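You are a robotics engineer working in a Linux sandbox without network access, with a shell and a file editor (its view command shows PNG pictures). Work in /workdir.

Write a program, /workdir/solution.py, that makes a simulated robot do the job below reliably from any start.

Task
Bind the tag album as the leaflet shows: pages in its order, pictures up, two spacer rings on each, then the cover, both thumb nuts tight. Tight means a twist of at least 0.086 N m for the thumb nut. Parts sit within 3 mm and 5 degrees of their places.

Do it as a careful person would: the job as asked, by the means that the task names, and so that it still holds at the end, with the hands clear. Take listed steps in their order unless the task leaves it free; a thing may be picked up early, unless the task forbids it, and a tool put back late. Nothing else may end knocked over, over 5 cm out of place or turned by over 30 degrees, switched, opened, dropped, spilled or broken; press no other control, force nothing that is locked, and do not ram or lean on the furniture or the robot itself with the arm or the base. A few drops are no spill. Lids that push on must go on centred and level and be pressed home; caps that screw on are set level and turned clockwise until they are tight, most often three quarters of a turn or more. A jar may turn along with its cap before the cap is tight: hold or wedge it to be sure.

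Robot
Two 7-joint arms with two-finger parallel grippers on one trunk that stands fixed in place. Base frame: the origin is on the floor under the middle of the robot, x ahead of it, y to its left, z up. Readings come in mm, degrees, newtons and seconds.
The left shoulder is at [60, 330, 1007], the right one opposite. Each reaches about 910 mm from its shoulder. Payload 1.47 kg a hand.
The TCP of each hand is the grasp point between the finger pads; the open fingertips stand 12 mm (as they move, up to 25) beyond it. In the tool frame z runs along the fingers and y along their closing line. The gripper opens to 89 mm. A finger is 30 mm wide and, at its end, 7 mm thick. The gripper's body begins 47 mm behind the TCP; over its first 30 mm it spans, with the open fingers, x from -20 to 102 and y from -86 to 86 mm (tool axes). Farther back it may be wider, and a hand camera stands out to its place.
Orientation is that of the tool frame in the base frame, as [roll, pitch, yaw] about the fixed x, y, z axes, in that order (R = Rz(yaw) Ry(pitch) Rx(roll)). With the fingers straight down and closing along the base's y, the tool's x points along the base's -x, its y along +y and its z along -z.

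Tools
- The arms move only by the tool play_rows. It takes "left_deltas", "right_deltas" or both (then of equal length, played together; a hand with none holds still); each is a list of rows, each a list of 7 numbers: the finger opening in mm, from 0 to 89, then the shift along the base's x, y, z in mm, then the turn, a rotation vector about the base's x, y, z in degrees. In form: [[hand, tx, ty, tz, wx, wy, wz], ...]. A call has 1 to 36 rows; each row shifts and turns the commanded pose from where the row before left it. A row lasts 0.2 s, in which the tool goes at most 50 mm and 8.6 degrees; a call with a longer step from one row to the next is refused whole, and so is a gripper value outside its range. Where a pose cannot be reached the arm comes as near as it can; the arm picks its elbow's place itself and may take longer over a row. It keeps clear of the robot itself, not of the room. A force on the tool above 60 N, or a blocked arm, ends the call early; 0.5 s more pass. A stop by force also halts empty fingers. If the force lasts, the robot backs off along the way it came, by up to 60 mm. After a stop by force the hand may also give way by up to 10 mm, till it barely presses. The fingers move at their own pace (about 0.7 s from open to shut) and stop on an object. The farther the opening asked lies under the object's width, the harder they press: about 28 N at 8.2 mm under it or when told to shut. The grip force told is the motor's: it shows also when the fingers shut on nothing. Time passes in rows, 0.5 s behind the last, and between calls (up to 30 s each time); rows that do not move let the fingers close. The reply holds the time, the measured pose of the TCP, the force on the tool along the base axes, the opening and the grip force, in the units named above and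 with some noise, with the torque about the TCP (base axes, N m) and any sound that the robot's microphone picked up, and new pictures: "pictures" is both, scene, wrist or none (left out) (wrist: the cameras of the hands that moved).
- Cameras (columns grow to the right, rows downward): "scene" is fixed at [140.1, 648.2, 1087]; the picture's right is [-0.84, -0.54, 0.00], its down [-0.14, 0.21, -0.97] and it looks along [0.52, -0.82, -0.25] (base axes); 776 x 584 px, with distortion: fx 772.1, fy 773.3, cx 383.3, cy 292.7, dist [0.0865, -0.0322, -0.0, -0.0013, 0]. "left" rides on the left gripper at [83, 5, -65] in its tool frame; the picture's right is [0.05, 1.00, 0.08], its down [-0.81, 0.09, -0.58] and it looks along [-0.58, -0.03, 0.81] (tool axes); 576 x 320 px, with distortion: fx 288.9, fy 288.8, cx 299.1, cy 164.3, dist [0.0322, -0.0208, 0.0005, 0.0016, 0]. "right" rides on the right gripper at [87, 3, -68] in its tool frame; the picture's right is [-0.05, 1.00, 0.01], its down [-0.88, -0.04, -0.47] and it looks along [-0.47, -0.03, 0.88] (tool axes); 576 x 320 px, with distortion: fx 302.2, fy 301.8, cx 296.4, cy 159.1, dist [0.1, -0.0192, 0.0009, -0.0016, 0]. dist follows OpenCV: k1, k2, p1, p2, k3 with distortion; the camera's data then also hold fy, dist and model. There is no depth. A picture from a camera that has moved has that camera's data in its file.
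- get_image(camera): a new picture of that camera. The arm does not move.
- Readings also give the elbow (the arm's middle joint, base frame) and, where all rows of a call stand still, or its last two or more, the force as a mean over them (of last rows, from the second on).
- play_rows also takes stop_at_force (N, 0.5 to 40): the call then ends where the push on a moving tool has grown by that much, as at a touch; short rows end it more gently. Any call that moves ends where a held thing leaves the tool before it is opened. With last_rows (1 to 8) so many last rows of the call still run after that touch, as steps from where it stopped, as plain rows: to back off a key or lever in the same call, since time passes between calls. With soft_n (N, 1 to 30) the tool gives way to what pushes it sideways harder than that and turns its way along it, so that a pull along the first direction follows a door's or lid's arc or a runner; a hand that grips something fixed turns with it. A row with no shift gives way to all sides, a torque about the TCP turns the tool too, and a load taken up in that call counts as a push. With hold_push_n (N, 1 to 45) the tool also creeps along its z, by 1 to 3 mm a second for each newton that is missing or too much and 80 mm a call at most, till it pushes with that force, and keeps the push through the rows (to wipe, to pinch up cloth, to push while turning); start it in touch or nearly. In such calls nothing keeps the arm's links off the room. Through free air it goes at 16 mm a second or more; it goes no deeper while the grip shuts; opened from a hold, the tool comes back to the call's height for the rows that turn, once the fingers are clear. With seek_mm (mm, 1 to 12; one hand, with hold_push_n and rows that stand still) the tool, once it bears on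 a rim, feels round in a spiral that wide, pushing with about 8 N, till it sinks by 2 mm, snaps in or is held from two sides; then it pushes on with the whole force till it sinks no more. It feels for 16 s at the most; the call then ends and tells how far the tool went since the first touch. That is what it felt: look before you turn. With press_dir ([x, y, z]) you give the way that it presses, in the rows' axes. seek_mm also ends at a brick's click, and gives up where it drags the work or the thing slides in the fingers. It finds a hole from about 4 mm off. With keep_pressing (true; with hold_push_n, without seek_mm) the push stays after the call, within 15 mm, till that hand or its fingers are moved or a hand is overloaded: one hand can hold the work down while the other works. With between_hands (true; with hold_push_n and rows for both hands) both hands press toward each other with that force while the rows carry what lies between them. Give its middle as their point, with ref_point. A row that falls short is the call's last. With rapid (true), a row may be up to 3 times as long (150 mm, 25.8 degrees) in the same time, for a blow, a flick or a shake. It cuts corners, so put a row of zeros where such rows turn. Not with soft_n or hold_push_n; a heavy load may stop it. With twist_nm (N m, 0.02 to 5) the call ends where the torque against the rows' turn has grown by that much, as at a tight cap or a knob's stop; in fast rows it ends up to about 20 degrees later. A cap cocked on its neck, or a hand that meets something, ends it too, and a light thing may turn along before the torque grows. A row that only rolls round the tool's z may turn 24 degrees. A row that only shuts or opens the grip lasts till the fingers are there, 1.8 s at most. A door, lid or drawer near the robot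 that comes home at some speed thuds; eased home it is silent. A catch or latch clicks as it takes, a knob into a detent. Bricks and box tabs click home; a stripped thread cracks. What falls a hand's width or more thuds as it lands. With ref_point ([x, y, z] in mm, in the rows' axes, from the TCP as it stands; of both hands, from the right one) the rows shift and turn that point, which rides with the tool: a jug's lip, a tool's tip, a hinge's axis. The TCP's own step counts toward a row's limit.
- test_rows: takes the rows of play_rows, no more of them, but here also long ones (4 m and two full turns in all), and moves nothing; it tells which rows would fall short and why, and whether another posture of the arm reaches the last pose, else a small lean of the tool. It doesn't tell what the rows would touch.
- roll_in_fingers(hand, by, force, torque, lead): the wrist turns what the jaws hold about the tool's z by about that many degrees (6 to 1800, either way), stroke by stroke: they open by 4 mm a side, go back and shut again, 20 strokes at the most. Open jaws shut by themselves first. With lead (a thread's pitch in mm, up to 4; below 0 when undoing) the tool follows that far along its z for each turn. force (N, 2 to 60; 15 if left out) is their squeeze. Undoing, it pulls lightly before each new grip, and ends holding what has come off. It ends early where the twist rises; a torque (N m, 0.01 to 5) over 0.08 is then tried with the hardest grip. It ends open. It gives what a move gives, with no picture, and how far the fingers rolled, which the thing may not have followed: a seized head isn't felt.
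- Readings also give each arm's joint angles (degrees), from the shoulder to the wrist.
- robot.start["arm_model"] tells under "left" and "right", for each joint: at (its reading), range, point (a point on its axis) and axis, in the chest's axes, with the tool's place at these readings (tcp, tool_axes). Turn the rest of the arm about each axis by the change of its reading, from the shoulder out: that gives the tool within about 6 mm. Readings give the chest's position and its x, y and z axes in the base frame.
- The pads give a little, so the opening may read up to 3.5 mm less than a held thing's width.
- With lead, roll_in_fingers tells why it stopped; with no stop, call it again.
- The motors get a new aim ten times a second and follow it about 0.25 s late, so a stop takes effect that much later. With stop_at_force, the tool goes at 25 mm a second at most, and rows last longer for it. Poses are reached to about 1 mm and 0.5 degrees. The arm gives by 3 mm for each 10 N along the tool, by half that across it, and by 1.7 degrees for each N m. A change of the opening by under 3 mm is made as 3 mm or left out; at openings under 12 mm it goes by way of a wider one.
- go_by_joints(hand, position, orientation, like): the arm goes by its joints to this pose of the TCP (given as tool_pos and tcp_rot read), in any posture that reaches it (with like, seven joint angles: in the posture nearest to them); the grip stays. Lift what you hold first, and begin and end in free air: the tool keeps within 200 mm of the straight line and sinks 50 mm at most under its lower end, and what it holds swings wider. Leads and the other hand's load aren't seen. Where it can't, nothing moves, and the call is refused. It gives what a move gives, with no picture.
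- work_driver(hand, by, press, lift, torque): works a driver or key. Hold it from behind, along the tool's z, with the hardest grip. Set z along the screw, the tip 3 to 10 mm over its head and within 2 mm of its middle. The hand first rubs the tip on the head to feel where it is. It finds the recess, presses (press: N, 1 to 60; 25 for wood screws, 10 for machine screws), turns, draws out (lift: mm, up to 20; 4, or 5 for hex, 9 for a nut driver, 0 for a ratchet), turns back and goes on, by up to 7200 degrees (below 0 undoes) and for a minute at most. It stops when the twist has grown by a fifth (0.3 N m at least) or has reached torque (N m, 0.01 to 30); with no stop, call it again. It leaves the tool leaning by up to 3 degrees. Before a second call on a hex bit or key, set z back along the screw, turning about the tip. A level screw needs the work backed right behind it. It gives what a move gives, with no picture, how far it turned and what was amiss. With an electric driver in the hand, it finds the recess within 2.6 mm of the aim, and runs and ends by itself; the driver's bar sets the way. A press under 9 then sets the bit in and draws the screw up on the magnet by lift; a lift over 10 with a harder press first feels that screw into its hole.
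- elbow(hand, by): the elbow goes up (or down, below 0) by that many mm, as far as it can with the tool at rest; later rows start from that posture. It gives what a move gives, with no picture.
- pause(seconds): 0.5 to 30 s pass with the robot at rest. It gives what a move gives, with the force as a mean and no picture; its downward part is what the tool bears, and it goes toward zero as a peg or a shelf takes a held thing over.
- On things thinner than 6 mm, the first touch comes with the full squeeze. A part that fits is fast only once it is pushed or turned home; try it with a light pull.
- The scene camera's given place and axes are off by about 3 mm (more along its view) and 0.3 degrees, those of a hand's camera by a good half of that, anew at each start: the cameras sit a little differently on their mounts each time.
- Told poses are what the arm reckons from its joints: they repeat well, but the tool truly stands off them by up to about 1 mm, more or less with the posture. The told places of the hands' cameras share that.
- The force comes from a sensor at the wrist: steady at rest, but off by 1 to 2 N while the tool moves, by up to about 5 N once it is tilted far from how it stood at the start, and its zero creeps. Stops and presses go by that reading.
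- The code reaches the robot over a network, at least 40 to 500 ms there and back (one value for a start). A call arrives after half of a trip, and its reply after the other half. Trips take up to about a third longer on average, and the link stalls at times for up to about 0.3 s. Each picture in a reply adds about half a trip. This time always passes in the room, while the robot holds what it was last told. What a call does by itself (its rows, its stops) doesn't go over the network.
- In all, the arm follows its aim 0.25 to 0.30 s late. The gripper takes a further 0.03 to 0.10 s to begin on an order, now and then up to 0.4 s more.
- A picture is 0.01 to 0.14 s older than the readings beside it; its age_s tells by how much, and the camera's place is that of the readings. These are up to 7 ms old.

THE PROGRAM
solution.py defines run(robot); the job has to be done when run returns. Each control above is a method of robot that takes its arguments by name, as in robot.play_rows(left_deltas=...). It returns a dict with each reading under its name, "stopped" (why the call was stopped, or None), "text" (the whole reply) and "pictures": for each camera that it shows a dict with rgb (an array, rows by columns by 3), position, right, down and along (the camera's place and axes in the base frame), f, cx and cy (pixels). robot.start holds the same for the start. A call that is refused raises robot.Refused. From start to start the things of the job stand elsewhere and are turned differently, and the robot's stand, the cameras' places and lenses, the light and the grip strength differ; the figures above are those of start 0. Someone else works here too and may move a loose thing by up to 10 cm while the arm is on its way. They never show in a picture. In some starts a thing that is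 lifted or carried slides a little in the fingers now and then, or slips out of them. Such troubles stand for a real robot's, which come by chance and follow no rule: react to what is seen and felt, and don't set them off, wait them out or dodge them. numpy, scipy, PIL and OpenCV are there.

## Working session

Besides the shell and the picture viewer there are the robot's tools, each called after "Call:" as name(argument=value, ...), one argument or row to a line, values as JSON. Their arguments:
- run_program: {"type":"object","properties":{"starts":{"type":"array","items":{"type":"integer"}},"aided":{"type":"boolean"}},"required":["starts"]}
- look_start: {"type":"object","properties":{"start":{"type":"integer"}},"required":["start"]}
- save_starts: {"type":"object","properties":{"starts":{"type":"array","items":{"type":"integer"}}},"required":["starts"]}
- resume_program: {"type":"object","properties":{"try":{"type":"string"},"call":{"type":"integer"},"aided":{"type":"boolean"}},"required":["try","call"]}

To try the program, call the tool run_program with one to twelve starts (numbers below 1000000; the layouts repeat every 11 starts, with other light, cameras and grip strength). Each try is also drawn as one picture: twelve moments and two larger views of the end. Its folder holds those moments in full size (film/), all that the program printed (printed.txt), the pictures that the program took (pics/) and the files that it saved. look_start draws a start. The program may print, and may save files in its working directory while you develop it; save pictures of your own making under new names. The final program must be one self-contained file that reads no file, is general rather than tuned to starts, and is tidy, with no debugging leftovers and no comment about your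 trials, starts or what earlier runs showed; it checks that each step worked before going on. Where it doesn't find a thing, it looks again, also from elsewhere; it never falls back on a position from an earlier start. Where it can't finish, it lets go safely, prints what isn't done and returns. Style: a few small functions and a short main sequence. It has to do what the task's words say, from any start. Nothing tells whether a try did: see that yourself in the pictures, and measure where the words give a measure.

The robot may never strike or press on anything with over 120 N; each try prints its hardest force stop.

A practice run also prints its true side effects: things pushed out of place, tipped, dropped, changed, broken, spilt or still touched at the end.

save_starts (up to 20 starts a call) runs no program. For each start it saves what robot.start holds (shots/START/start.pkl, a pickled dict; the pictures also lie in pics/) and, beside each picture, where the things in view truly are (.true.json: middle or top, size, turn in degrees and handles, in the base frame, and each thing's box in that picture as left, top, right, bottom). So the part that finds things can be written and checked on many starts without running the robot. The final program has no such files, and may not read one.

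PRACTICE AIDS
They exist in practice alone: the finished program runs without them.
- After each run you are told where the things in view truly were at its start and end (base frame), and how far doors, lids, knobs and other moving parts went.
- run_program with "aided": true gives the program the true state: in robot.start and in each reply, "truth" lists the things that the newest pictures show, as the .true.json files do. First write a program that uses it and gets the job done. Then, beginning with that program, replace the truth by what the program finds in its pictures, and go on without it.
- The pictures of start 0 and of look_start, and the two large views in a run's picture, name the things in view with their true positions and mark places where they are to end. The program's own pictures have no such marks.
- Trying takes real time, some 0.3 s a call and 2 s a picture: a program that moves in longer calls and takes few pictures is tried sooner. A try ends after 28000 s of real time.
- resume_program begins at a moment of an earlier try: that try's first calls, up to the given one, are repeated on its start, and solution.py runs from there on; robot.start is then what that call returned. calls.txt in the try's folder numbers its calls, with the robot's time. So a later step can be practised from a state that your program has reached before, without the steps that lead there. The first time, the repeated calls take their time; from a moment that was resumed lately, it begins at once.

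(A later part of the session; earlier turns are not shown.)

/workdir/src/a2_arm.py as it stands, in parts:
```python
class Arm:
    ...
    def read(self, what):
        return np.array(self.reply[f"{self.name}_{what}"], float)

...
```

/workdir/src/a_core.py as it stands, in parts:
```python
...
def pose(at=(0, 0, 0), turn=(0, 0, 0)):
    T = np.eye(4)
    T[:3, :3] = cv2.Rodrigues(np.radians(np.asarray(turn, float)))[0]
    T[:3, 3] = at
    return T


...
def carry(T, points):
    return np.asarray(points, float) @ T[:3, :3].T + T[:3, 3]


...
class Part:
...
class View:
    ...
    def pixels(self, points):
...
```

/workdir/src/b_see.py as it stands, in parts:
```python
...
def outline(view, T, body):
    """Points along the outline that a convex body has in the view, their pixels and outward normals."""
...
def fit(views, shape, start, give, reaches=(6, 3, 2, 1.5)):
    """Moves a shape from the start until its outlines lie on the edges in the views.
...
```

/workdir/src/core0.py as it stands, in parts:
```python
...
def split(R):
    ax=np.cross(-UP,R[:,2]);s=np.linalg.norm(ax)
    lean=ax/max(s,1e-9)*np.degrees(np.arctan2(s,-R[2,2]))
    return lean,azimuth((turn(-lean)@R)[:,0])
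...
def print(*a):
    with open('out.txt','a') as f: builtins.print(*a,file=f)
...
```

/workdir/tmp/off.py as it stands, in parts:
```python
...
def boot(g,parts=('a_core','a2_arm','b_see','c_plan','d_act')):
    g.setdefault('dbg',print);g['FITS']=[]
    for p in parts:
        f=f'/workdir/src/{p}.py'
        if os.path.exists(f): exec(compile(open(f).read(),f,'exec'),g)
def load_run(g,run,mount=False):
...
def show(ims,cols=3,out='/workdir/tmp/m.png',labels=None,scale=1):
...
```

```bash
cd /workdir; cat tmp/ln.sh; cat tmp/lg.py; for s in 22 23 24 26 27 28 29 30 31 32 47; do echo "== $s"; grep -a '^BOUND' runs/023_start$s/out.txt | head -20 | sed 's/BOUND //; s/ page//; s/  */ /g' | awk '{printf "%s | ", $0}' | cut -c1-1100; echo; done
```

```text
for r in /workdir/runs/$1*; do echo -n "${r##*/}: "; awk -v pat="${2:-^TROUBLE}" '/^  [0-9]+ [lr] /{n=$1} $0~pat{printf "%s ", n}' $r/out.txt; echo; done
import sys,re,glob
r,a,b=sys.argv[1],int(sys.argv[2]),int(sys.argv[3]);n=0
for l in open(f'/workdir/runs/{r}/out.txt'):
    m=re.match(r'  (\d+) ([lr]) (\S+) t (\S+) rt \S+ p (\[.*?\]) F (\[.*?\]) \S+ w (\S+) (\S+) J (\[.*?\]) (.*)',l)
    if m:
        n=int(m[1])
        if a<=n<=b: print(n,m[2],'/'.join(m[3].split('/')[-3:-1]),m[5].replace(',',''),*( ['F'+m[6].replace(',','')] if max(map(abs,eval(m[6])))>1.5 else []),'w'+m[7],m[9].replace(',','') if 'J' in sys.argv else '',m[10][:8] if m[10].startswith('STOP') and '!!' not in m[10] else m[10][:200])
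    elif a<=n<=b and not l.startswith((' ','Trace','solution.','Trouble')) and ('S' in sys.argv or not l.startswith(('study','settle'))) and l.strip(): print('   ',re.sub(r'\s+',' ',l)[:170])
== 22
blue [ 1.01 -0.73 -0.59] [-1.49 0.04 0.09] | ring [ 0.7 -0.81 -0.11] [ 0. -0. -0.] | ring [0.34 0.25 0.69] [-0. 0. -0.] | orange [0.69 0.42 0.32] [0.51 0.12 0.1 ] | ring [-0.15 0.18 -0.05] [-0. 0. -0.] | ring [ 0.1 -0.31 0.56] [ 0. 0. -0.] | purple [-0.09 0.8 -0.21] [-0.14 -0.26 -0.01] | ring [ 0.58 -0.34 0.44] [-0. -0. -0.] | ring [-0.77 -0.47 0.36] [-0. -0. -0.] | yellow [0.15 0.33 0.1 ] [ 0.05 -0.02 0.04] | ring [ 0.02 -0.85 0.31] [-0. -0. 0.] | ring [-0.09 -0.5 1.2 ] [ 0. -0. -0.] | red [-0.34 0.11 0.45] [0.17 0.01 0.01] | ring [0.18 0.71 0.03] [ 0. 0. -0.] | ring [-0.48 0.33 -0.17] [-0. 0. 0.] | front cover [ 0.97 -0.42 3.59] [ 0.51 -3.13 -0.4 ] | front cover [ 0.87 -0.15 3.33] [ 0.46 -2.94 -0.42] | front cover [ 0.91 -0.48 3.24] [ 0.38 -2.85 -0.4 ] | 

== 23
blue [ 1.09 -0.35 0.87] [-0.36 -0.16 0.06] | ring [-0.8 -0.57 -0.17] [-0. 0. -0.] | ring [ 0.06 -0.16 0.36] [-0. 0. -0.] | orange [-0.17 0.61 0.46] [0.53 0.32 0.33] | ring [-0.44 -0.06 -0.01] [ 0. 0. -0.] | ring [-0.53 0.17 -0.35] [-0. -0. 0.] | purple [-0.13 0.45 0.15] [-0.03 -0.12 -0.25] | ring [-0.51 1.38 -0.44] [-0. -0. -0.] | ring [-1.05 -0.55 -0.37] [-0. 0. -0.] | yellow [-0.34 0.12 0.68] [0.43 0.46 0.02] | ring [-0.77 -0.67 0.74] [-0. -0. 0.] | ring [0.25 0.6 0.19] [ 0. -0. -0.] | red [-0.16 1.21 0.56] [-0.1 -0.18 0.17] | ring [-0.53 -0.34 -0.51] [ 0. -0. 0.] | ring [-0.79 -0.42 -0.05] [-0. -0. 0.] | front cover [ 0.61 -0.68 2.46] [-0.04 -3.26 -0.36] | front cover [ 0.93 -0.57 1.95] [-0.3 -3.01 -0.37] | front cover [ 0.88 -0.56 2.49] [ 0.02 -3.33 -0.32] | front cover [ 1.05 -0.65 2.37] [ 0.03 -3.32 -0.34] | front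 cover [ 0.95 -0.61 2.33] [-0.08 -3.27 -0.31] | 

== 24
blue [0.6 3.43 4.28] [ 0.75 -1.43 1.72] | blue [1.44 3.64 4.23] [ 0.76 -1.39 1.72] | blue [1.35 3.62 4.52] [ 0.89 -1.53 1.75] | blue [1.56 3.87 5.11] [ 1.09 -1.56 1.77] | blue [1.55 3.61 4.85] [ 0.96 -1.5 1.74] | 

== 26
blue [-0. -2.15 0.64] [-0.84 -0.31 1.11] | ring [ 0.22 -0.18 -0.91] [ 0. 0. -0.] | ring [ 0.54 -0.36 11.57] [-0. 0. 0.] | ring [-0.06 1.45 11.54] [-0. 0. 0.] | ring [ 0.81 0. 15.34] [-0. -0. -0.] | ring [-0.2 1.52 15.3 ] [0. 0. 0.] | ring [-0.38 1.75 15.6 ] [ 0. -0. -0.] | ring [-0.4 1.42 14.66] [ 0. -0. -0.] | 

== 27
blue [-0.44 0.53 0.67] [-0.53 0.31 -0.35] | ring [ 0.55 -0.16 -0.83] [ 0. -0. 0.] | ring [ 0.28 -0.08 -0.27] [-0. -0. 0.] | orange [ 0.37 -0.25 0.72] [ 0.35 -0.22 -0.12] | ring [-0.43 0. -0.39] [-0. 0. -0.] | ring [-0.01 -0.05 -0.91] [-0. 0. 0.] | purple [-0.53 0.25 1.05] [ 0.5 -0.15 0. ] | ring [ 0.03 0.6 -0.52] [0. 0. 0.] | ring [-0.21 -0.11 0.06] [0. 0. 0.] | yellow [-0.74 0.4 0.38] [-0.18 -0.26 -0.54] | ring [ 0.1 -0.48 0.47] [ 0. -0. -0.] | ring [-0.43 0.58 -0.66] [-0. -0. 0.] | red [-0.13 -0.59 -0.14] [-0.19 -0.59 0.66] | ring [ 0.49 -0.08 -0.04] [-0. 0. 0.] | ring [ 0.31 -0.34 -0.42] [ 0. -0. 0.] | front cover [-0.02 1.38 0.45] [ 0.87 -0.6 -0.04] | 

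== 28
blue [ 0.69 -0.05 0.25] [-0.64 0.29 -0.07] | ring [-0.03 -0.38 0.16] [ 0. 0. -0.] | ring [-1. -0.24 -0.49] [-0. 0. 0.] | orange [0.81 1.11 0.57] [ 0.15 -0.24 -0.42] | ring [0.47 0.66 0.17] [ 0. -0. 0.] | ring [-0.02 0.83 0.08] [-0. -0. -0.] | purple [0.36 0.05 0.95] [ 0.3 -0.19 -0.26] | ring [-0.66 -0.4 3.67] [-0. 0. -0.] | ring [-1.42 -0.19 5.73] [-0. 0. -0.] | ring [-1.45 -0.38 5.94] [ 0. -0. 0.] | ring [-1.37 -0.66 4.92] [-0. -0. 0.] | ring [-1.4 -0.11 5.8 ] [-0. 0. 0.] | 

== 29
blue [ 0.19 -0.15 0.35] [-0.86 -0.2 0.08] | ring [-0.11 0.32 -0.23] [ 0. -0. -0.] | ring [-0.48 -0.39 0.08] [-0. 0. 0.] | orange [0.57 0.8 0.31] [-0.11 0.16 -0.18] | ring [ 0. -0.73 0.48] [ 0. 0. -0.] | ring [ 0.31 -0.72 0.02] [-0. -0. 0.] | purple [0.75 0.69 0.8 ] [ 0.6 -0.21 0.09] | ring [-0.34 -1.07 -0.36] [-0. -0. 0.] | ring [-0.09 -1.14 -0.16] [-0. -0. -0.] | yellow [-0.46 -1.04 -0.67] [-0.21 0.05 -0.06] | ring [-0.58 -0.31 0.35] [ 0. 0. -0.] | ring [ 0.52 -0.19 -0.02] [-0. -0. -0.] | red [ 0.01 -0.01 -0.5 ] [-0.27 -0.79 -0.28] | ring [ 0.04 -0.28 0.1 ] [ 0. 0. -0.] | ring [ 0.03 -0.36 0.22] [ 0. -0. 0.] | front cover [-0.09 -0.26 -0.62] [0.57 0.43 0.2 ] | 

== 30
blue [ 0.5 -0.59 0.73] [-0.66 -0.35 0.1 ] | ring [-0.04 -0.58 0.87] [-0. -0. 0.] | ring [-0.32 -0.14 -0.17] [-0. -0. -0.] | orange [-0.21 0.76 0.67] [ 0.27 0.12 -0.19] | ring [-0. -0.18 -0.37] [-0. -0. -0.] | ring [-0.5 0.13 -0.13] [-0. -0. -0.] | purple [0.66 0.25 0.51] [0.05 0.09 0.09] | ring [-0.34 0.28 -0.22] [ 0. -0. -0.] | ring [ 0.34 0.27 -0.6 ] [-0. -0. -0.] | yellow [0.05 0.84 0.49] [0.11 0.04 0.14] | ring [ 0.29 -0.45 0.43] [ 0. -0. 0.] | ring [ 0.09 -0.05 -1.19] [-0. -0. -0.] | red [ 0.56 -0.5 0.44] [-0.16 -0.21 0.31] | ring [-0.17 -0.36 -0.23] [ 0. -0. 0.] | ring [-1. -0.43 -0.18] [-0. 0. -0.] | front cover [0.03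 0.11 0.5 ] [ 0.75 0.49 -0.12] | 

== 31
blue [ 0.89 -1.79 0.31] [-0.74 -0.24 0.55] | ring [ 0.33 0.72 -0.96] [-0. 0. -0.] | ring [-0.5 1.19 -0.55] [ 0. 0. -0.] | orange [ 0.06 -0.52 0.15] [ 0.11 -0.13 -0.04] | ring [-0.29 -0.38 0.56] [ 0. -0. -0.] | ring [-0.16 -0.26 -0.06] [-0. 0. 0.] | purple [ 1.05 -0.29 -0.86] [-0.76 0.1 0.04] | ring [-0.39 -0.35 -0.25] [-0. 0. -0.] | ring [-0.15 -0.15 0.17] [-0. -0. -0.] | yellow [-0.39 -0.14 -0.06] [0.03 0.28 0.08] | ring [ 0.29 0.86 -0.44] [-0. -0. 0.] | ring [-0.02 0.02 -0.51] [ 0. -0. 0.] | red [ 0.74 -0.16 -0.6 ] [-0.36 -0.19 0.05] | ring [-0.55 -0.72 0.17] [-0. 0. -0.] | ring [-0.41 0.05 0. ] [-0. 0. -0.] | front cover [ 0.63 -0.62 3.2 ] [ 0.2 -3.25 0.12] | front cover [ 0.73 -0.5 3.35] [ 0.22 -3.22 0.11] | front cover [ 0.64 -0.61 3.42] [ 0.25 -3.27 0.11] | front cover [ 0.63 -0.65 3.43] [ 0.23 -3.28 0.14] | front cover [ 0.41 -0.48 3.16] [ 0.31 -3.08 0.13] | 

== 32
blue [ 0.78 -0.98 0.16] [-0.87 -0. 0.08] | ring [-1.01 0.4 -0.37] [0. 0. 0.] | ring [-0.07 0.43 4.61] [-0. -0. 0.] | ring [-1.42 0.78 5.68] [-0. 0. 0.] | ring [-1.57 0.38 7.08] [ 0. -0. -0.] | ring [-1.5 0.79 7.22] [-0. -0. 0.] | ring [-1.34 0.86 5.02] [-0. -0. -0.] | 

== 47
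blue [ 1.32 -0.65 -0.51] [-1.33 0.07 -0.25] | ring [ 0.52 -0.09 0.5 ] [-0. -0. -0.] | ring [-0.57 -0. -0.61] [-0. 0. -0.] | orange [ 0.85 -1.33 -0.67] [-0.32 0.09 0.08] | ring [-0.24 0.39 0.08] [-0. 0. 0.] | ring [0.32 0.23 0.44] [0. 0. 0.] | 
```

```bash
cd /workdir && grep -a '^BOUND front' runs/02[012]*/out.txt | sed 's/runs.//; s/.out.txt:BOUND front cover//; s/  */ /g' | awk '{printf "%s | ", $0}'; echo; sh tmp/ln.sh 023; diff <(sed -n '/^def refit/,/^def read_nut/p' runs/022_start12/solution.py) <(sed -n '/^def refit/,/^def read_nut/p' solution.py); diff <(sed -n '/^def fit/,/^def calibrate/p' runs/022_start12/solution.py) <(sed -n '/^def fit/,/^def calibrate/p' solution.py)
```

```text
020_start0 [ 0.35 0.2 -0.25] [ 0.15 -0.35 0.18] | 020_start2 [-0.18 0.22 0.88] [ 0.78 -0.12 -0.14] | 020_start3 [ 0.07 -0.6 0.4 ] [ 0.59 -0.16 0.29] | 020_start4 [-0.62 0.2 0.54] [ 0.91 -0.58 0.56] | 020_start7 [ 0. 0.23 -0.74] [ 0.33 0.21 -0.28] | 021_start1 [ 0.1 -0.08 -0.22] [ 0.54 -0.21 0.09] | 021_start10 [ 0.24 -0.08 0.43] [ 0.45 -0.86 0.21] | 021_start2 [-0.24 0.11 -0.12] [ 0.52 -0.41 -0.17] | 021_start3 [-0.12 0.85 -0.54] [ 0.37 -0.83 -0.21] | 021_start7 [ 0.05 -0.5 -0.04] [ 0.72 -0. 0.18] | 021_start8 [ 0.57 0.1 -1.18] [ 0.13 0.49 -0.23] | 021_start9 [ 1.54 -0.55 0.01] [ 0.58 -0.28 0.07] | 022_start11 [0.62 0.84 0.31] [ 0.83 -0.75 -0.14] | 022_start13 [ 0.72 -0.04 -1.58] [-0.11 0.18 0.03] | 022_start14 [ 0.15 0.15 -0.43] [0.72 0.44 0.29] | 022_start15 [-0.33 -0.48 -0.63] [-0.26 -0.3 0.28] | 022_start16 [ 1.1 0.36 -1.12] [ 0.26 -1.38 0.1 ] | 022_start17 [-0.01 -0.41 0.08] [ 0.58 -0.51 -0.11] | 022_start19 [ 0.65 -0.9 -0.7 ] [0.14 0.3 0.11] | 022_start20 [-0.18 0.03 0.71] [ 0.99 0.06 -0.03] | 022_start21 [ 0.05 -0.18 -0.61] [ 0.37 -0.17 -0.56] | 022_start7 [ 0.09 0.1 -0.71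] [ 0.66 -0.31 -0.08] | 
023_start22: 422 514 549 706 762 819 875 932 989 
023_start23: 418 453 488 523 558 593 
023_start24: 128 169 205 246 287 328 
023_start26: 99 134 201 236 271 306 
023_start27: 46 101 710 766 823 882 940 999 
023_start28: 257 314 349 384 419 454 
023_start29: 493 549 605 659 713 767 
023_start30: 492 549 606 660 717 772 
023_start31: 393 428 463 498 533 568 
023_start32: 109 171 206 241 276 311 
023_start47: 74 414 591 631 799 983 1160 
4c4
<         starts, turns = [raised(part.pose, by) for by in (0, -4, 4)], [20 * part.on_its_side]
---
>         starts, turns, near = [raised(part.pose, by) for by in (0, -4, 4)], [20 * part.on_its_side], (5, 3, 2, 1.5)
6c6
<         starts, turns = [part.pose @ pose((by, 0, 0)) for by in (0, -7, 7)], [3, 3, 3]
---
>         starts, turns, near = [part.pose @ pose((by, 0, 0)) for by in (0, -7, 7)], [3, 3, 3], (5, 3, 3)
8c8
<             for start in starts for reaches in ((5, 3, 2, 1.5), (14, 9, 5, 3, 2, 1.5))]
---
>             for start in starts for reaches in (near, (14, 9, *near))]
10c10
<     T = next(T for T, matched, _ in fits if matched > best - 0.03)
---
>     T = next(T for T, matched, _ in fits if matched > best - 0.015)
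29c29
<     matched = np.nansum(np.minimum(2 * contrast, 1) * (abs(miss + slopes @ step) < 0.8))
---
>     matched = np.nansum(np.minimum(2 * contrast, 1) * (abs(miss + slopes @ step) < 0.53 * reach))
```

```bash
cd /workdir && python tmp/lg.py 023_start23 402 418; echo; python tmp/lg.py 023_start31 380 393; cat tmp/vw.py
```

```text
402 r reach/settle [756.4 -300.5 782.4] w69.2  
403 r reach/feel [756.5 -300.4 767.0] w69.2  
404 r take/grasp [756.6 -300.5 767.5] w59.1  
405 r fetch/take [755.9 -300.6 782.2] w59.1  
406 r study/look [625.3 20.3 859.7] w59.1  
407 r study/look [585.0 59.8 859.9] w59.1  
    refit front cover 1.0 [-0.67 -0.21 -0.02] [ 0.09 0.12 -0.08] [132] [586.17 69.52 841.74] 
    refit red page 1.0 [-0.84 0.67 1.12] [-0.46 0.18 0.16] [131, 132] [718.51 26.4 787.78] 
    posts 0.6608695652173913 [ 0.26 -0. -0. ] [716.7 93.6 809.22] 91.42009810283261 [0.16 0.1 ] 
408 r probe/settle [717.9 17.6 836.3] w59.1  
409 r probe/settle [717.2 17.7 832.0] w59.1  
410 r probe/settle [717.2 16.4 833.2] w59.1  
411 r probe/settle [717.0 17.2 832.3] w59.1  
412 r probe/feel [717.4 17.3 820.6] w59.1  
413 r probe/look [717.4 17.3 820.3] w59.1  
    refit front cover 1.0 [0.15 0.1 0.23] [-0.07 0.03 0.02] [133] [718.89 27.1 802.37] 
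    THREAD front cover 0 -1.0 
    lower -0.32701539506899735 -2.3270153950689973 [ 0.4 -0.56 7.44] 
414 r lower_home/release [717.4 17.3 820.4] w68.3  
415 r release/rise [717.2 17.1 836.2] w68.3  
416 r release/rise [717.3 17.8 859.1] w68.3  
417 r study/look [697.0 20.2 858.0] w68.3  
418 r study/look [736.1 -30.5 858.3] w68.3  
    refit front cover 1.0 [0.67 0.63 2.46] [-0.04 -3.26 -0.36] [134, 135] [718.99 27.3 797.38] 
    BOUND front cover [ 0.61 -0.68 2.46] [-0.04 -3.26 -0.36] 
    TROUBLE the front cover does not sit in its place 
    <run_path>.Trouble: the front cover does not sit in its place 

380 r fetch/take [727.9 -491.4 794.9] w54.2  
381 r study/look [716.2 -151.3 855.0] w54.2  
382 r study/look [629.1 -145.1 855.2] w54.2  
    refit front cover 1.0 [-0.11 -1.26 -0.64] [-0.27 0.56 -0.21] [134] [ 628.53 -153.48 833.56] 
    refit red page 1.0 [ 0.14 -0.19 0.32] [-0.4 0.33 0.31] [133, 134] [ 701.64 -139.63 789.66] 
    posts 0.434812407060103 [-0.05 -0.03 0.04] [706.08 -78.26 810.03] 85.85585439943287 [-0.26 -0.4 ] 
383 r probe/settle [702.5 -131.4 839.1] w54.2  
384 r probe/settle [702.1 -131.6 835.0] w54.2  
385 r probe/settle [702.0 -131.8 836.5] w54.2  
386 r probe/feel [702.4 -132.2 823.4] w54.2  
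387 r probe/look [702.5 -132.0 823.9] w54.2  
    refit front cover 1.0 [-0.13 0.11 -0.05] [-0.07 0.17 0.08] [135] [ 701.91 -140.12 802.15] 
    THREAD front cover 0 -1.7 
    lower 10.228391178081552 3.4272263378711614 [-0.33 -0.28 5.85] 
388 r lower_home/feel [702.8 -131.8 823.5] w54.2  STOP row
389 r lower_home/release [702.8 -131.8 823.5] w63.5  
390 r release/rise [702.4 -131.5 838.9] w63.5  
391 r release/rise [702.7 -131.4 853.6] w63.5  
392 r study/look [727.9 -202.9 854.0] w63.5  
393 r study/look [661.5 -197.9 853.8] w63.5  
    refit front cover 1.0 [0.65 0.57 3.21] [ 0.2 -3.25 0.12] [136, 137] [ 702.33 -139.17 799.51] 
    BOUND front cover [ 0.63 -0.62 3.2 ] [ 0.2 -3.25 0.12] 
    TROUBLE the front cover does not sit in its place 
    <run_path>.Trouble: the front cover does not sit in its place 
"""vw.py run id,id,... [cols scale]: whole views with all fits made on them"""
import sys;sys.path.insert(0,'tmp')
from off import *
import warnings;warnings.simplefilter('ignore')
boot(globals());ims=[];L=[]
for spec in sys.argv[3:]:
    run,ids=spec.split(':');arms,V=load_run(globals(),run,True);F=pickle.load(open(f'runs/{run}/fits.pkl','rb'))
    for i in map(int,ids.split(',')):
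        v=V[i];im=np.clip(v.picture['rgb']*(230/np.percentile(v.picture['rgb'],98)),0,255).astype('u1');lab=f'{run[-7:]} {i}'
        for n,s,T,m,js in F:
            if i in js:
                lab+=f' {n[:2]}{m:.2f}'
                for b,_ in Part(n,T,s).looks:
                    for p in v.pixels(carry(T,outline(v,T,b)[0])).round().astype(int):
                        if 0<=p[0]<576 and 0<=p[1]<320: im[p[1],p[0]]=(0,255,0)
        ims.append(im);L.append(lab)
show(ims,int(sys.argv[1]),labels=L,scale=float(sys.argv[2]))
```

```bash
cd /workdir && python tmp/lg.py 023_start26 86 99; echo; python tmp/lg.py 023_start32 96 109;  echo; python tmp/lg.py 023_start28 245 257
```

```text
86 l take/grasp [626.3 -28.7 770.7] w14.7  
87 l fetch/take [625.9 -28.3 785.9] w14.7  
88 l study/look [677.6 -60.7 843.7] w14.7  
89 l study/look [727.9 21.3 844.3] w14.7  
    refit blue page 1.0 [-0.48 -0.16 -0.88] [0.61 0.28 0.49] [49, 50] [734.8 -71.89 747.55] 
    posts 0.6762438497908129 [-0.15 0.45 -0.01] [731.48 -8.95 794.6 ] 92.07383381900094 [0.85 0.22] 
90 l probe/settle [714.0 -10.6 828.5] w14.7  
91 l probe/settle [713.9 -10.6 823.5] w14.7  
92 l probe/settle [714.0 -9.2 824.3] w14.7  
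93 l probe/feel [713.8 -9.5 811.1] F[-1.2 -0.1 2.9] w14.7  
    THREAD ring 0 -2.1 
    lower 20.591198882695267 18.591198882695267 [-0.15 0. 37.66] 
94 l lower_home/feel [713.7 -9.5 811.2] w14.7  STOP row
95 l lower_home/release [713.7 -9.5 811.1] w23.9  
96 l release/rise [714.3 -9.2 826.4] w23.9  
97 l release/rise [713.3 -8.8 843.3] w23.9  
98 l study/look [656.2 -29.3 844.3] w23.9  
99 l study/look [693.0 74.6 844.0] w23.9  
    refit ring 0.61 [ 0.51 0.6 11.56] [-0. 0. 0.] [51, 52] [713.44 -9.17 760.69] 
    BOUND ring [ 0.54 -0.36 11.57] [-0. 0. 0.] 
    TROUBLE the ring does not sit in its place 
    <run_path>.Trouble: the ring does not sit in its place 

96 l take/grasp [647.8 26.0 773.0] w15.1  
97 l fetch/take [647.6 26.4 788.0] w15.1  
98 l study/look [689.4 97.7 849.1] w15.1  
99 l study/look [710.9 184.5 849.0] w15.1  
    refit blue page 1.0 [-0. -0.09 -0.12] [ 0.17 -0.24 -0.17] [48, 49] [728.6 87.42 752.51] 
    posts 0.6413195449694068 [-0.63 0.61 -0.06] [721.85 150.7 802.16] 96.08763365454284 [ 0.59 -0.81] 
100 l probe/settle [705.1 148.7 833.0] w15.1  
101 l probe/settle [705.1 148.8 829.4] w15.1  
102 l probe/settle [704.2 148.6 829.5] w15.1  
103 l probe/feel [704.5 148.3 815.4] w15.1  
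    THREAD ring 0 -3.4 
    lower 31.94086281538557 29.94086281538557 [-0.6 -0.63 37.75] 
104 l lower_home/feel [704.4 148.3 815.4] w15.1  STOP row
105 l lower_home/release [704.4 148.3 815.4] w24.4  
106 l release/rise [704.8 147.8 830.5] w24.4  
107 l release/rise [703.6 148.0 849.1] w24.4  
108 l study/look [668.2 107.0 849.3] w24.4  
109 l study/look [668.2 198.1 849.8] w24.4  
    refit ring 0.29 [ 0.61 -0.23 0.55] [ 0. 0. -0.] [50, 51] [703.62 149.17 755.7 ] 
    TROUBLE the ring is not on the posts 
    <run_path>.Trouble: the ring is not on the posts 

245 l probe/settle [750.6 44.2 837.9] w15.1  
246 l probe/settle [749.6 43.6 837.6] w15.1  
247 l probe/settle [749.6 43.4 838.3] w15.1  
248 l probe/feel [749.6 43.5 831.5] w15.1  STOP row
    THREAD ring 0 4.5 
249 l probe/settle [750.4 44.7 841.8] w15.1  
250 l probe/settle [750.3 44.8 837.7] w15.1  
251 l probe/feel [750.9 44.6 824.6] F[0.2 -0.9 1.6] w15.1  
    THREAD ring [1.1 0. 0. ] -2.5 
    lower 18.84520415419877 16.84520415419877 [ 0.88 -0.91 23.84] 
252 l lower_home/feel [750.9 44.5 824.6] w15.1  STOP row
253 l lower_home/release [750.9 44.6 824.6] w23.9  
254 l release/rise [750.7 45.0 839.3] w23.9  
255 l release/rise [750.2 44.8 859.7] w23.9  
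256 l study/look [711.8 89.8 858.9] w23.9  
257 l study/look [690.4 -5.2 858.5] w23.9  
    refit ring 0.37 [1.56 2.53 1.48] [ 0. 0. -0.] [91, 92] [751.62 46.6 778.3 ] 
    TROUBLE the ring is not on the posts 
    <run_path>.Trouble: the ring is not on the posts 
```

```bash
cd /workdir && for r in 021 022 023; do echo $r $(grep -a 'lower_home/feel' runs/${r}*/out.txt | wc -l) $(grep -a 'lower_home/feel' runs/${r}*/out.txt | grep -c STOP); done; for r in runs/023*; do echo -n "${r##*t}:$(grep -a 'lower_home/feel' $r/out.txt | grep -c STOP)/$(grep -ac 'lower_home/feel' $r/out.txt) "; done; echo; grep -a '^  10[34] ' runs/023_start32/out.txt; grep -a '^ *10[34]\b' runs/023_start32/calls.txt | cut -c1-400; python tmp/vw.py 2 1.2 023_start26:51,52 023_start32:50,51 023_start28:91,92
```

```text
021 112 23
022 167 29
023 117 29
22:6/15 23:1/15 24:0/1 26:4/4 27:7/16 28:2/9 29:1/16 30:0/16 31:2/14 32:2/4 47:4/7 
  103 l thread/probe/feel/play t 224.2 rt 3.5 p [704.5, 148.3, 815.4] F [-0.3, 0.4, 0.7] 0.01 w 15.1 18.7 J [14, 49, 3, 70, -3, 61, 17] 
  104 l fetch/lower_home/feel/play t 225.7 rt 1.9 p [704.4, 148.3, 815.4] F [-0.1, 0.2, 0.4] 0.0 w 15.1 19.1 J [14, 49, 3, 70, -3, 61, 17] STOP row 3 (left hand): the force on the tool changed by as much
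103 224.2 s play_rows
104 225.7 s play_rows
```

View /workdir/tmp/m.png

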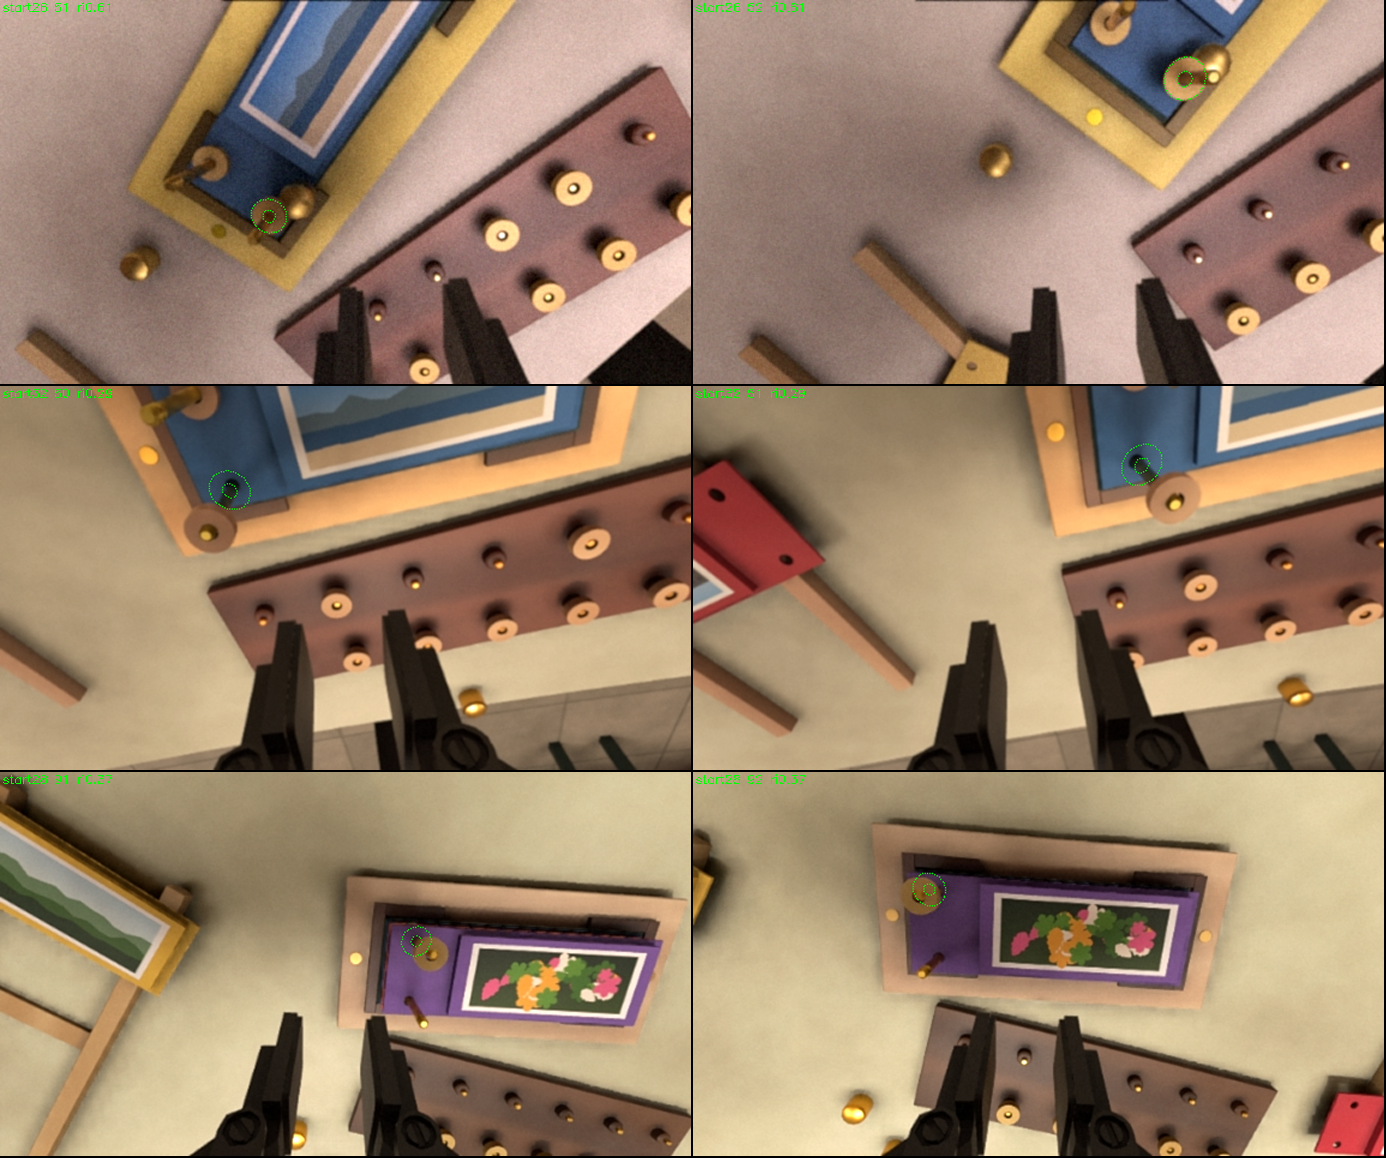

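```bash
cd /workdir && cat > tmp/t51.py <<'E'
import glob,re,sys,numpy as np
out={}
for r in sorted(glob.glob('runs/02[123]*')):
    L=open(r+'/out.txt').read().split('\n');z=None
    for l in L:
        m=re.match(r'  (\d+) ([lr]) (\S+) t (\S+) rt \S+ p (\[.*?\]) F (\[.*?\])',l)
        if l.startswith('stock'): size=float(l.split()[1])
        if l.startswith('THREAD'): name=l.split()[1];name=name if name in('ring','front') else 'page';short=float(l.split()[-1]);st=stop
        if l.startswith('lower'): way=float(l.split()[2])
        if m:
            p=eval(m[5]);stop='STOP' in l
            if 'lower_home/feel' in m[3]:
                out.setdefault(name,[]).append((round(6-short+z-p[2],1),stop,st,r[5:8]+'/'+r.split('start')[1],re.search(r'row (\d+)',l)[1] if stop else '',round(z-p[2],1),np.hypot(*F[:2]).round(1)))
            z=p[2];F=eval(m[6])
for n,v in out.items():
    print(n,len(v),' '.join(f"{d}{'*' if st else ''}(r{row},{mv},F{f})" for d,s,st,r,row,mv,f in sorted(v) if s))
    print('  lateral F no stop',np.percentile([x[-1] for x in v if not x[1]] or [0],[25,50,75,95]))
E
python tmp/t51.py; cat > tmp/t52.py <<'E'
import sys;sys.path.insert(0,'tmp')
from off import *
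boot(globals())
ims=[]
for run,ids,xy in (('023_start32',(50,51),(703.5,149,797)),('023_start28',(91,92),(751,44,803))):
    arms,V=load_run(globals(),run,True);vs=[V[i] for i in ids]
    p=Part('ring',pose(xy),1.02);T,m,_=fit(vs,p.looks,p.pose,(4,4,8,10,10),(14,9,5,3,2,1.5));print(run,T[:3,3],T[:2,2]*57,m)
    for v in vs:
        u,w=v.pixels(T[:3,3]).astype(int);ims.append(cv2.resize(v.picture['rgb'][w-40:w+40,u-40:u+40],None,fx=4,fy=4,interpolation=cv2.INTER_CUBIC))
show(ims,4)
E
python tmp/t52.py; grep -a '^posts' runs/023_start28/out.txt | sed -n 8p
```

```text
page 130 6.5(r4,0.6,F0.1) 6.6(r3,0.6,F0.8) 6.7(r3,0.2,F0.6) 7.3(r5,2.1,F1.1) 7.3(r4,0.5,F0.1) 7.6(r4,1.0,F1.5) 7.6(r4,2.8,F1.9) 7.6(r4,1.0,F0.4) 7.7(r4,0.3,F0.6) 7.7(r3,1.1,F0.3) 7.8(r4,0.7,F0.3) 7.9(r4,0.4,F0.4) 7.9(r3,1.1,F0.6) 7.9(r5,2.5,F0.5) 7.9(r3,2.6,F2.2) 8.0(r4,0.6,F0.6) 8.1(r4,1.1,F0.6) 8.2(r4,1.7,F0.5) 8.3(r4,1.0,F1.0) 8.3(r4,1.9,F0.2) 8.3(r4,1.5,F0.1) 8.4(r4,0.9,F0.4) 8.5(r5,1.3,F0.5) 8.9(r4,1.9,F0.5) 9.9(r4,3.5,F0.4) 14.0(r6,6.9,F0.9)
  lateral F no stop [0.3   0.45  0.7   0.985]
ring 246 7.2*(r4,0.0,F0.7) 7.3*(r3,0.0,F1.2) 7.4(r3,-0.1,F1.1) 7.4*(r4,0.0,F0.9) 7.4*(r3,0.0,F0.4) 7.6(r4,0.2,F0.4) 7.6*(r4,0.0,F0.4) 7.9(r2,0.0,F2.4) 7.9(r3,0.0,F0.5) 7.9*(r3,0.3,F0.4) 8.0(r3,0.0,F0.9) 8.0(r3,-0.1,F1.2) 8.0*(r3,0.0,F0.4) 8.0*(r4,0.0,F0.3) 8.1(r3,0.0,F0.9) 8.1*(r3,0.0,F1.1) 8.1*(r3,0.0,F0.4) 8.1*(r3,0.4,F0.2) 8.5(r3,0.0,F0.2) 8.5(r3,0.5,F0.6) 8.5(r3,0.7,F0.3) 8.5(r3,0.0,F0.9) 8.6(r2,0.0,F0.5) 8.6*(r3,0.4,F0.4) 8.7(r4,0.0,F0.5) 8.7(r4,0.0,F0.3) 8.7(r3,0.0,F0.7) 8.7(r3,0.9,F0.3) 8.8(r3,0.0,F0.2) 8.8(r3,0.1,F0.9) 8.8(r3,0.6,F1.1) 8.8(r4,0.5,F0.8) 8.8(r3,0.0,F0.6) 8.9(r4,0.1,F0.3) 8.9(r3,0.8,F1.6) 8.9(r4,0.0,F0.2) 8.9(r3,0.9,F0.6) 9.1(r3,0.0,F0.2) 9.1(r3,0.2,F0.2) 9.4(r3,0.0,F0.5) 9.5(r3,0.8,F0.8) 9.5(r3,0.6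,F0.0) 9.6(r4,0.3,F0.4) 9.7(r3,0.8,F0.4) 9.7(r3,0.7,F0.4) 9.7(r3,1.0,F0.7) 9.8(r3,0.6,F0.3) 10.9(r5,1.1,F0.3) 20.5(r9,11.1,F0.7) 27.9(r17,19.3,F0.3)
  lateral F no stop [0.3   0.5   0.7   0.925]
front 20 7.8(r3,0.6,F0.7) 8.1(r3,1.2,F0.8) 8.1(r3,0.4,F0.2) 8.2(r4,1.5,F0.5) 8.9(r3,1.5,F0.5)
  lateral F no stop [0.45 0.8  1.05 1.33]
023_start32 [703.2  148.4  793.08] [ 0.68 -0.49] 0.8593625469641252
023_start28 [752.23  40.26 803.95] [-5.53 13.66] 0.28047753803623027
posts 0.5841584158415841 [-0.27  0.08 -0.02] [732.23  43.99 809.16] 89.44226570864404 [ 0.15 -0.45]
```

```bash
cd /workdir && python tmp/lg.py 023_start26 28 85 | grep -v 'settle\|rise\|look' | cut -c1-150; python tmp/vw.py 3 0.8 023_start26:34,36,38,40,42,44
```

```text
28 r work/survey [519.2 -480.3 1007.0] w88.8  
    stock 1.0052314151813742 729.7522311529592 {'back cover': array([733.8 , -71.29, 742.82]), 'front cover': array([ 787.61, -363.07, 742.05]), 'blue
    read_nut [735.16 267.45 748.24] [-0.46 0.89 0. ] -0.0038536176538124054 
    refit nut 0.6 [ 0.03 0.39 -1.36] [-1.02 0. 0. ] [28, 29] [735.19 267.84 746.88] 
    plan nut [735. 268. 747.] left 12.8 [10.4 0.4 2. 0.2] G [-23. -0. 10.] [78. 0.] 0 post [ 77. 60. 114.] [ 25. 98. 122.] gap -0.5 3.2 tilt 22 
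    NUTMOVE 90 
    refit nut 0.54 [-0.01 -1.53 1.2 ] [12.78 -0. -0. ] [30, 31] [735.17 266.31 748.08] 
    read_nut [753.7 71.09 736.89] [0. 0. 1.] -0.24127833165143725 
    refit nut 0.77 [-0.25 0.19 -0.97] [0. 0. 0.] [32, 33] [753.45 71.28 735.93] 
    plan nut [753. 71. 736.] left 0.3 [0. 0. 0.2 0. ] G [ 0. 0. 23.] [10. 0.] -15 post [25. 65. 6.] [26. 70. 20.] gap 2.5 31.1 tilt 0 
    plan blue page [761. 217. 742.] left 1.4 [0. 0. 1.4 0. ] G [21. 0. 19.] [40. 0.] 180 post [ 41. 71. 103.] [20. 65. 84.] gap 4.0 34.6 tilt 1 
    refit blue page 1.0 [-0.05 -0.62 0.7 ] [ 0.16 -0.18 -0.08] [34, 35] [760.85 216.18 742.23] 
40 l reach/feel [757.9 237.1 761.3] w62.8  
41 l take/grasp [758.0 237.2 761.5] w53.5  
42 l fetch/take [757.9 237.1 776.8] w53.5  
    refit blue page 1.0 [ 0.43 0.2 -0.03] [0.09 0.05 0.05] [37] [624.32 -17.96 824.58] 
    refit back cover 0.99 [-1.4 -1.22 -0.69] [1. 0.02 0.15] [36, 37] [732.41 -72.51 742.14] 
    posts 0.5463917525773195 [ 0.12 0.03 -0.01] [730.36 -9.15 794.11] 92.04438606689499 [0.27 0.28] 
48 l probe/feel [731.7 -51.1 807.5] w53.5  STOP row
    refit blue page 1.0 [0.1 0.03 0.16] [-0.07 -0.09 -0.07] [38] [733.05 -72.19 788.5 ] 
    THREAD blue page 0 0.1 
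    lower 34.17176810338947 32.17176810338947 [-0.04 -0.47 41.35] 
50 l lower_home/feel [732.2 -51.1 806.9] w53.5  STOP row
51 l lower_home/release [732.1 -51.2 806.9] w62.8  
    refit blue page 1.0 [2.15 0.08 0.63] [-0.84 -0.31 1.11] [39, 40] [734.54 -72.29 747.78] 
    BOUND blue page [-0. -2.15 0.64] [-0.84 -0.31 1.11] 
    plan ring [636. 8. 749.] right 0.2 [0. 0. 0.2 0. ] G [ 0. 0. 25.] [15. 0.] 0 post [108. 48. 40.] [24. 64. 6.] gap 4.2 28.2 tilt 0 
56 l park/go_home [519.6 480.0 1008.6] w62.8  
57 l examine/park [519.6 479.8 1006.8] w62.8  
    refit ring 0.99 [-0.66 -0.22 -0.92] [0. 0. 0.] [41, 42] [635.33 7.68 747.73] 
63 r reach/feel [635.7 8.3 772.1] w24.8  
64 r take/grasp [635.6 8.3 772.2] w16.0  
65 r fetch/take [635.4 7.6 787.6] w16.0  
    refit blue page 1.0 [0.74 0.55 0.65] [ 0.81 -0.06 -0.4 ] [43, 44] [735.28 -71.73 748.43] 
    posts 0.6146494547526041 [0.02 0.14 0.03] [732.33 -8.84 795.81] 91.92282222370844 [ 0.25 -0.09] 
71 r probe/feel [750.7 -8.6 812.8] w16.0  STOP row
    THREAD ring 0 -1.4 
    lower 31.85036860340017 29.85036860340017 [-0.22 -0.13 38.34] 
72 r lower_home/feel [750.7 -8.6 812.8] w16.0  STOP row
73 r lower_home/release [750.7 -8.6 812.7] w24.8  
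    refit ring 0.74 [ 0.17 0.22 -0.91] [ 0. 0. -0.] [45, 46] [750.17 -7.94 749.09] 
    BOUND ring [ 0.22 -0.18 -0.91] [ 0. 0. -0.] 
    plan ring [628. -28. 749.] left 0.1 [0. 0. 0.1 0. ] G [ 0. 0. 24.] [10. 0.] 0 post [88. 56. 38.] [25. 70. 19.] gap 4.2 22.8 tilt 0 
78 r park/go_home [519.9 -480.7 1006.9] w24.8  
79 r examine/park [520.2 -480.4 1006.9] w24.8  
    refit ring 0.95 [-1.32 -0.45 -2.27] [0. 0. 0.] [47, 48] [626.27 -28.34 746.38] 
85 l reach/feel [626.3 -28.7 770.6] w24.8  
```

View /workdir/tmp/m.png

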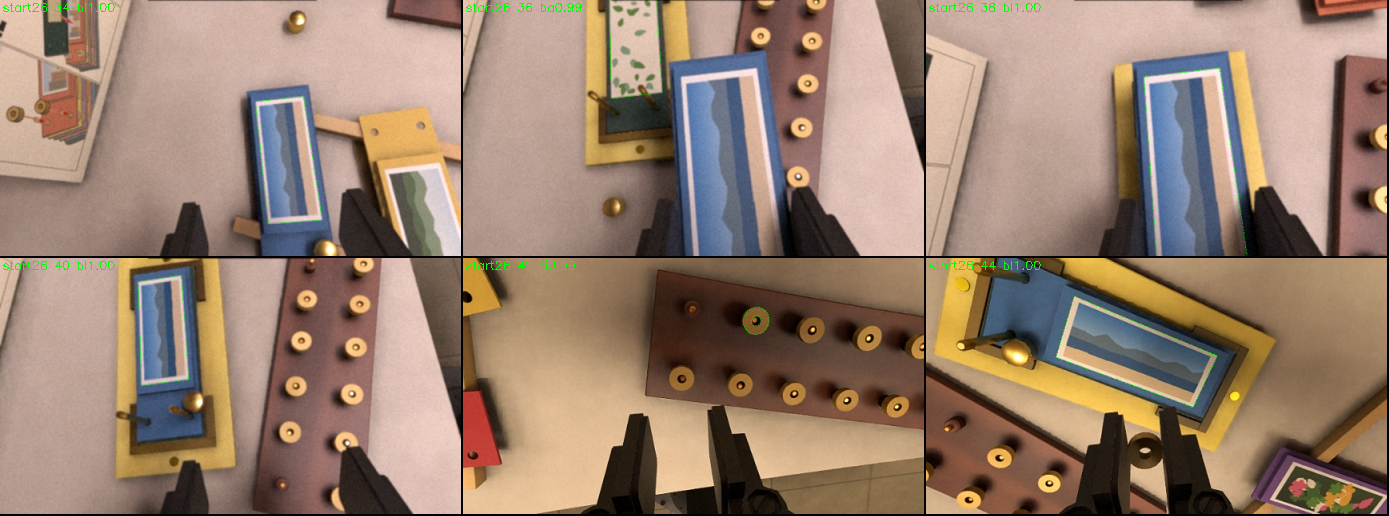

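```bash
cd /workdir && cat > tmp/t53.py <<'E'
import sys;sys.path.insert(0,'tmp')
from off import *
boot(globals())
ims=[]
arms,V=load_run(globals(),'023_start26',True)
for ids in ((28,29),(30,31)):
    vs=[V[i] for i in ids]
    for z in (743,747,751,755):
        p=Part('nut',pose((735,267,z)),1.005);T,m,_=fit(vs,p.looks,p.pose,(4,4,4),(10,6,4,3,2,1.5));print(ids,z,T[:3,3],round(m,2))
        if z==751: B=T
    for v in vs:
        u,w=v.pixels(B[:3,3]).astype(int);im=cv2.resize(np.pad(v.picture['rgb'],((40,40),(40,40),(0,0)))[w:w+80,u:u+80],None,fx=4,fy=4,interpolation=cv2.INTER_CUBIC)
        for q in v.pixels(carry(B,outline(v,B,p.looks[0][0])[0])): cv2.circle(im,tuple(((q-(u-40,w-40)+.5)*4).astype(int).tolist()),1,(0,255,0))
        ims.append(im)
show(ims,4)
E
python tmp/t53.py; grep -a '^stock' runs/023_start26/out.txt | sed 's/.*} //'
```

```text
(28, 29) 743 [735.25 267.41 748.25] 0.62
(28, 29) 747 [735.31 267.36 748.62] 0.6
(28, 29) 751 [735.36 267.37 748.96] 0.57
(28, 29) 755 [735.51 267.22 749.37] 0.64
(30, 31) 743 [735.18 266.75 748.95] 0.74
(30, 31) 747 [735.13 266.77 749.07] 0.73
(30, 31) 751 [735.04 266.83 749.28] 0.74
(30, 31) 755 [734.97 266.87 749.47] 0.73
10 [array([735.11, 267.26, 750.75]), array([753.59,  70.77, 738.75]), array([998.9 , -49.29, 732.75])]
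8 [array([754.26,  71.85, 738.75]), array([975.03,   3.04, 729.75])]
8 [array([753.43,  70.67, 738.75]), array([999.06, -40.03, 729.75])]
7 [array([753.76,  72.35, 741.75])]
7 [array([753.25,  71.74, 741.75]), array([976.05,   8.12, 729.75])]
7 [array([753.98,  71.2 , 738.75])]
```

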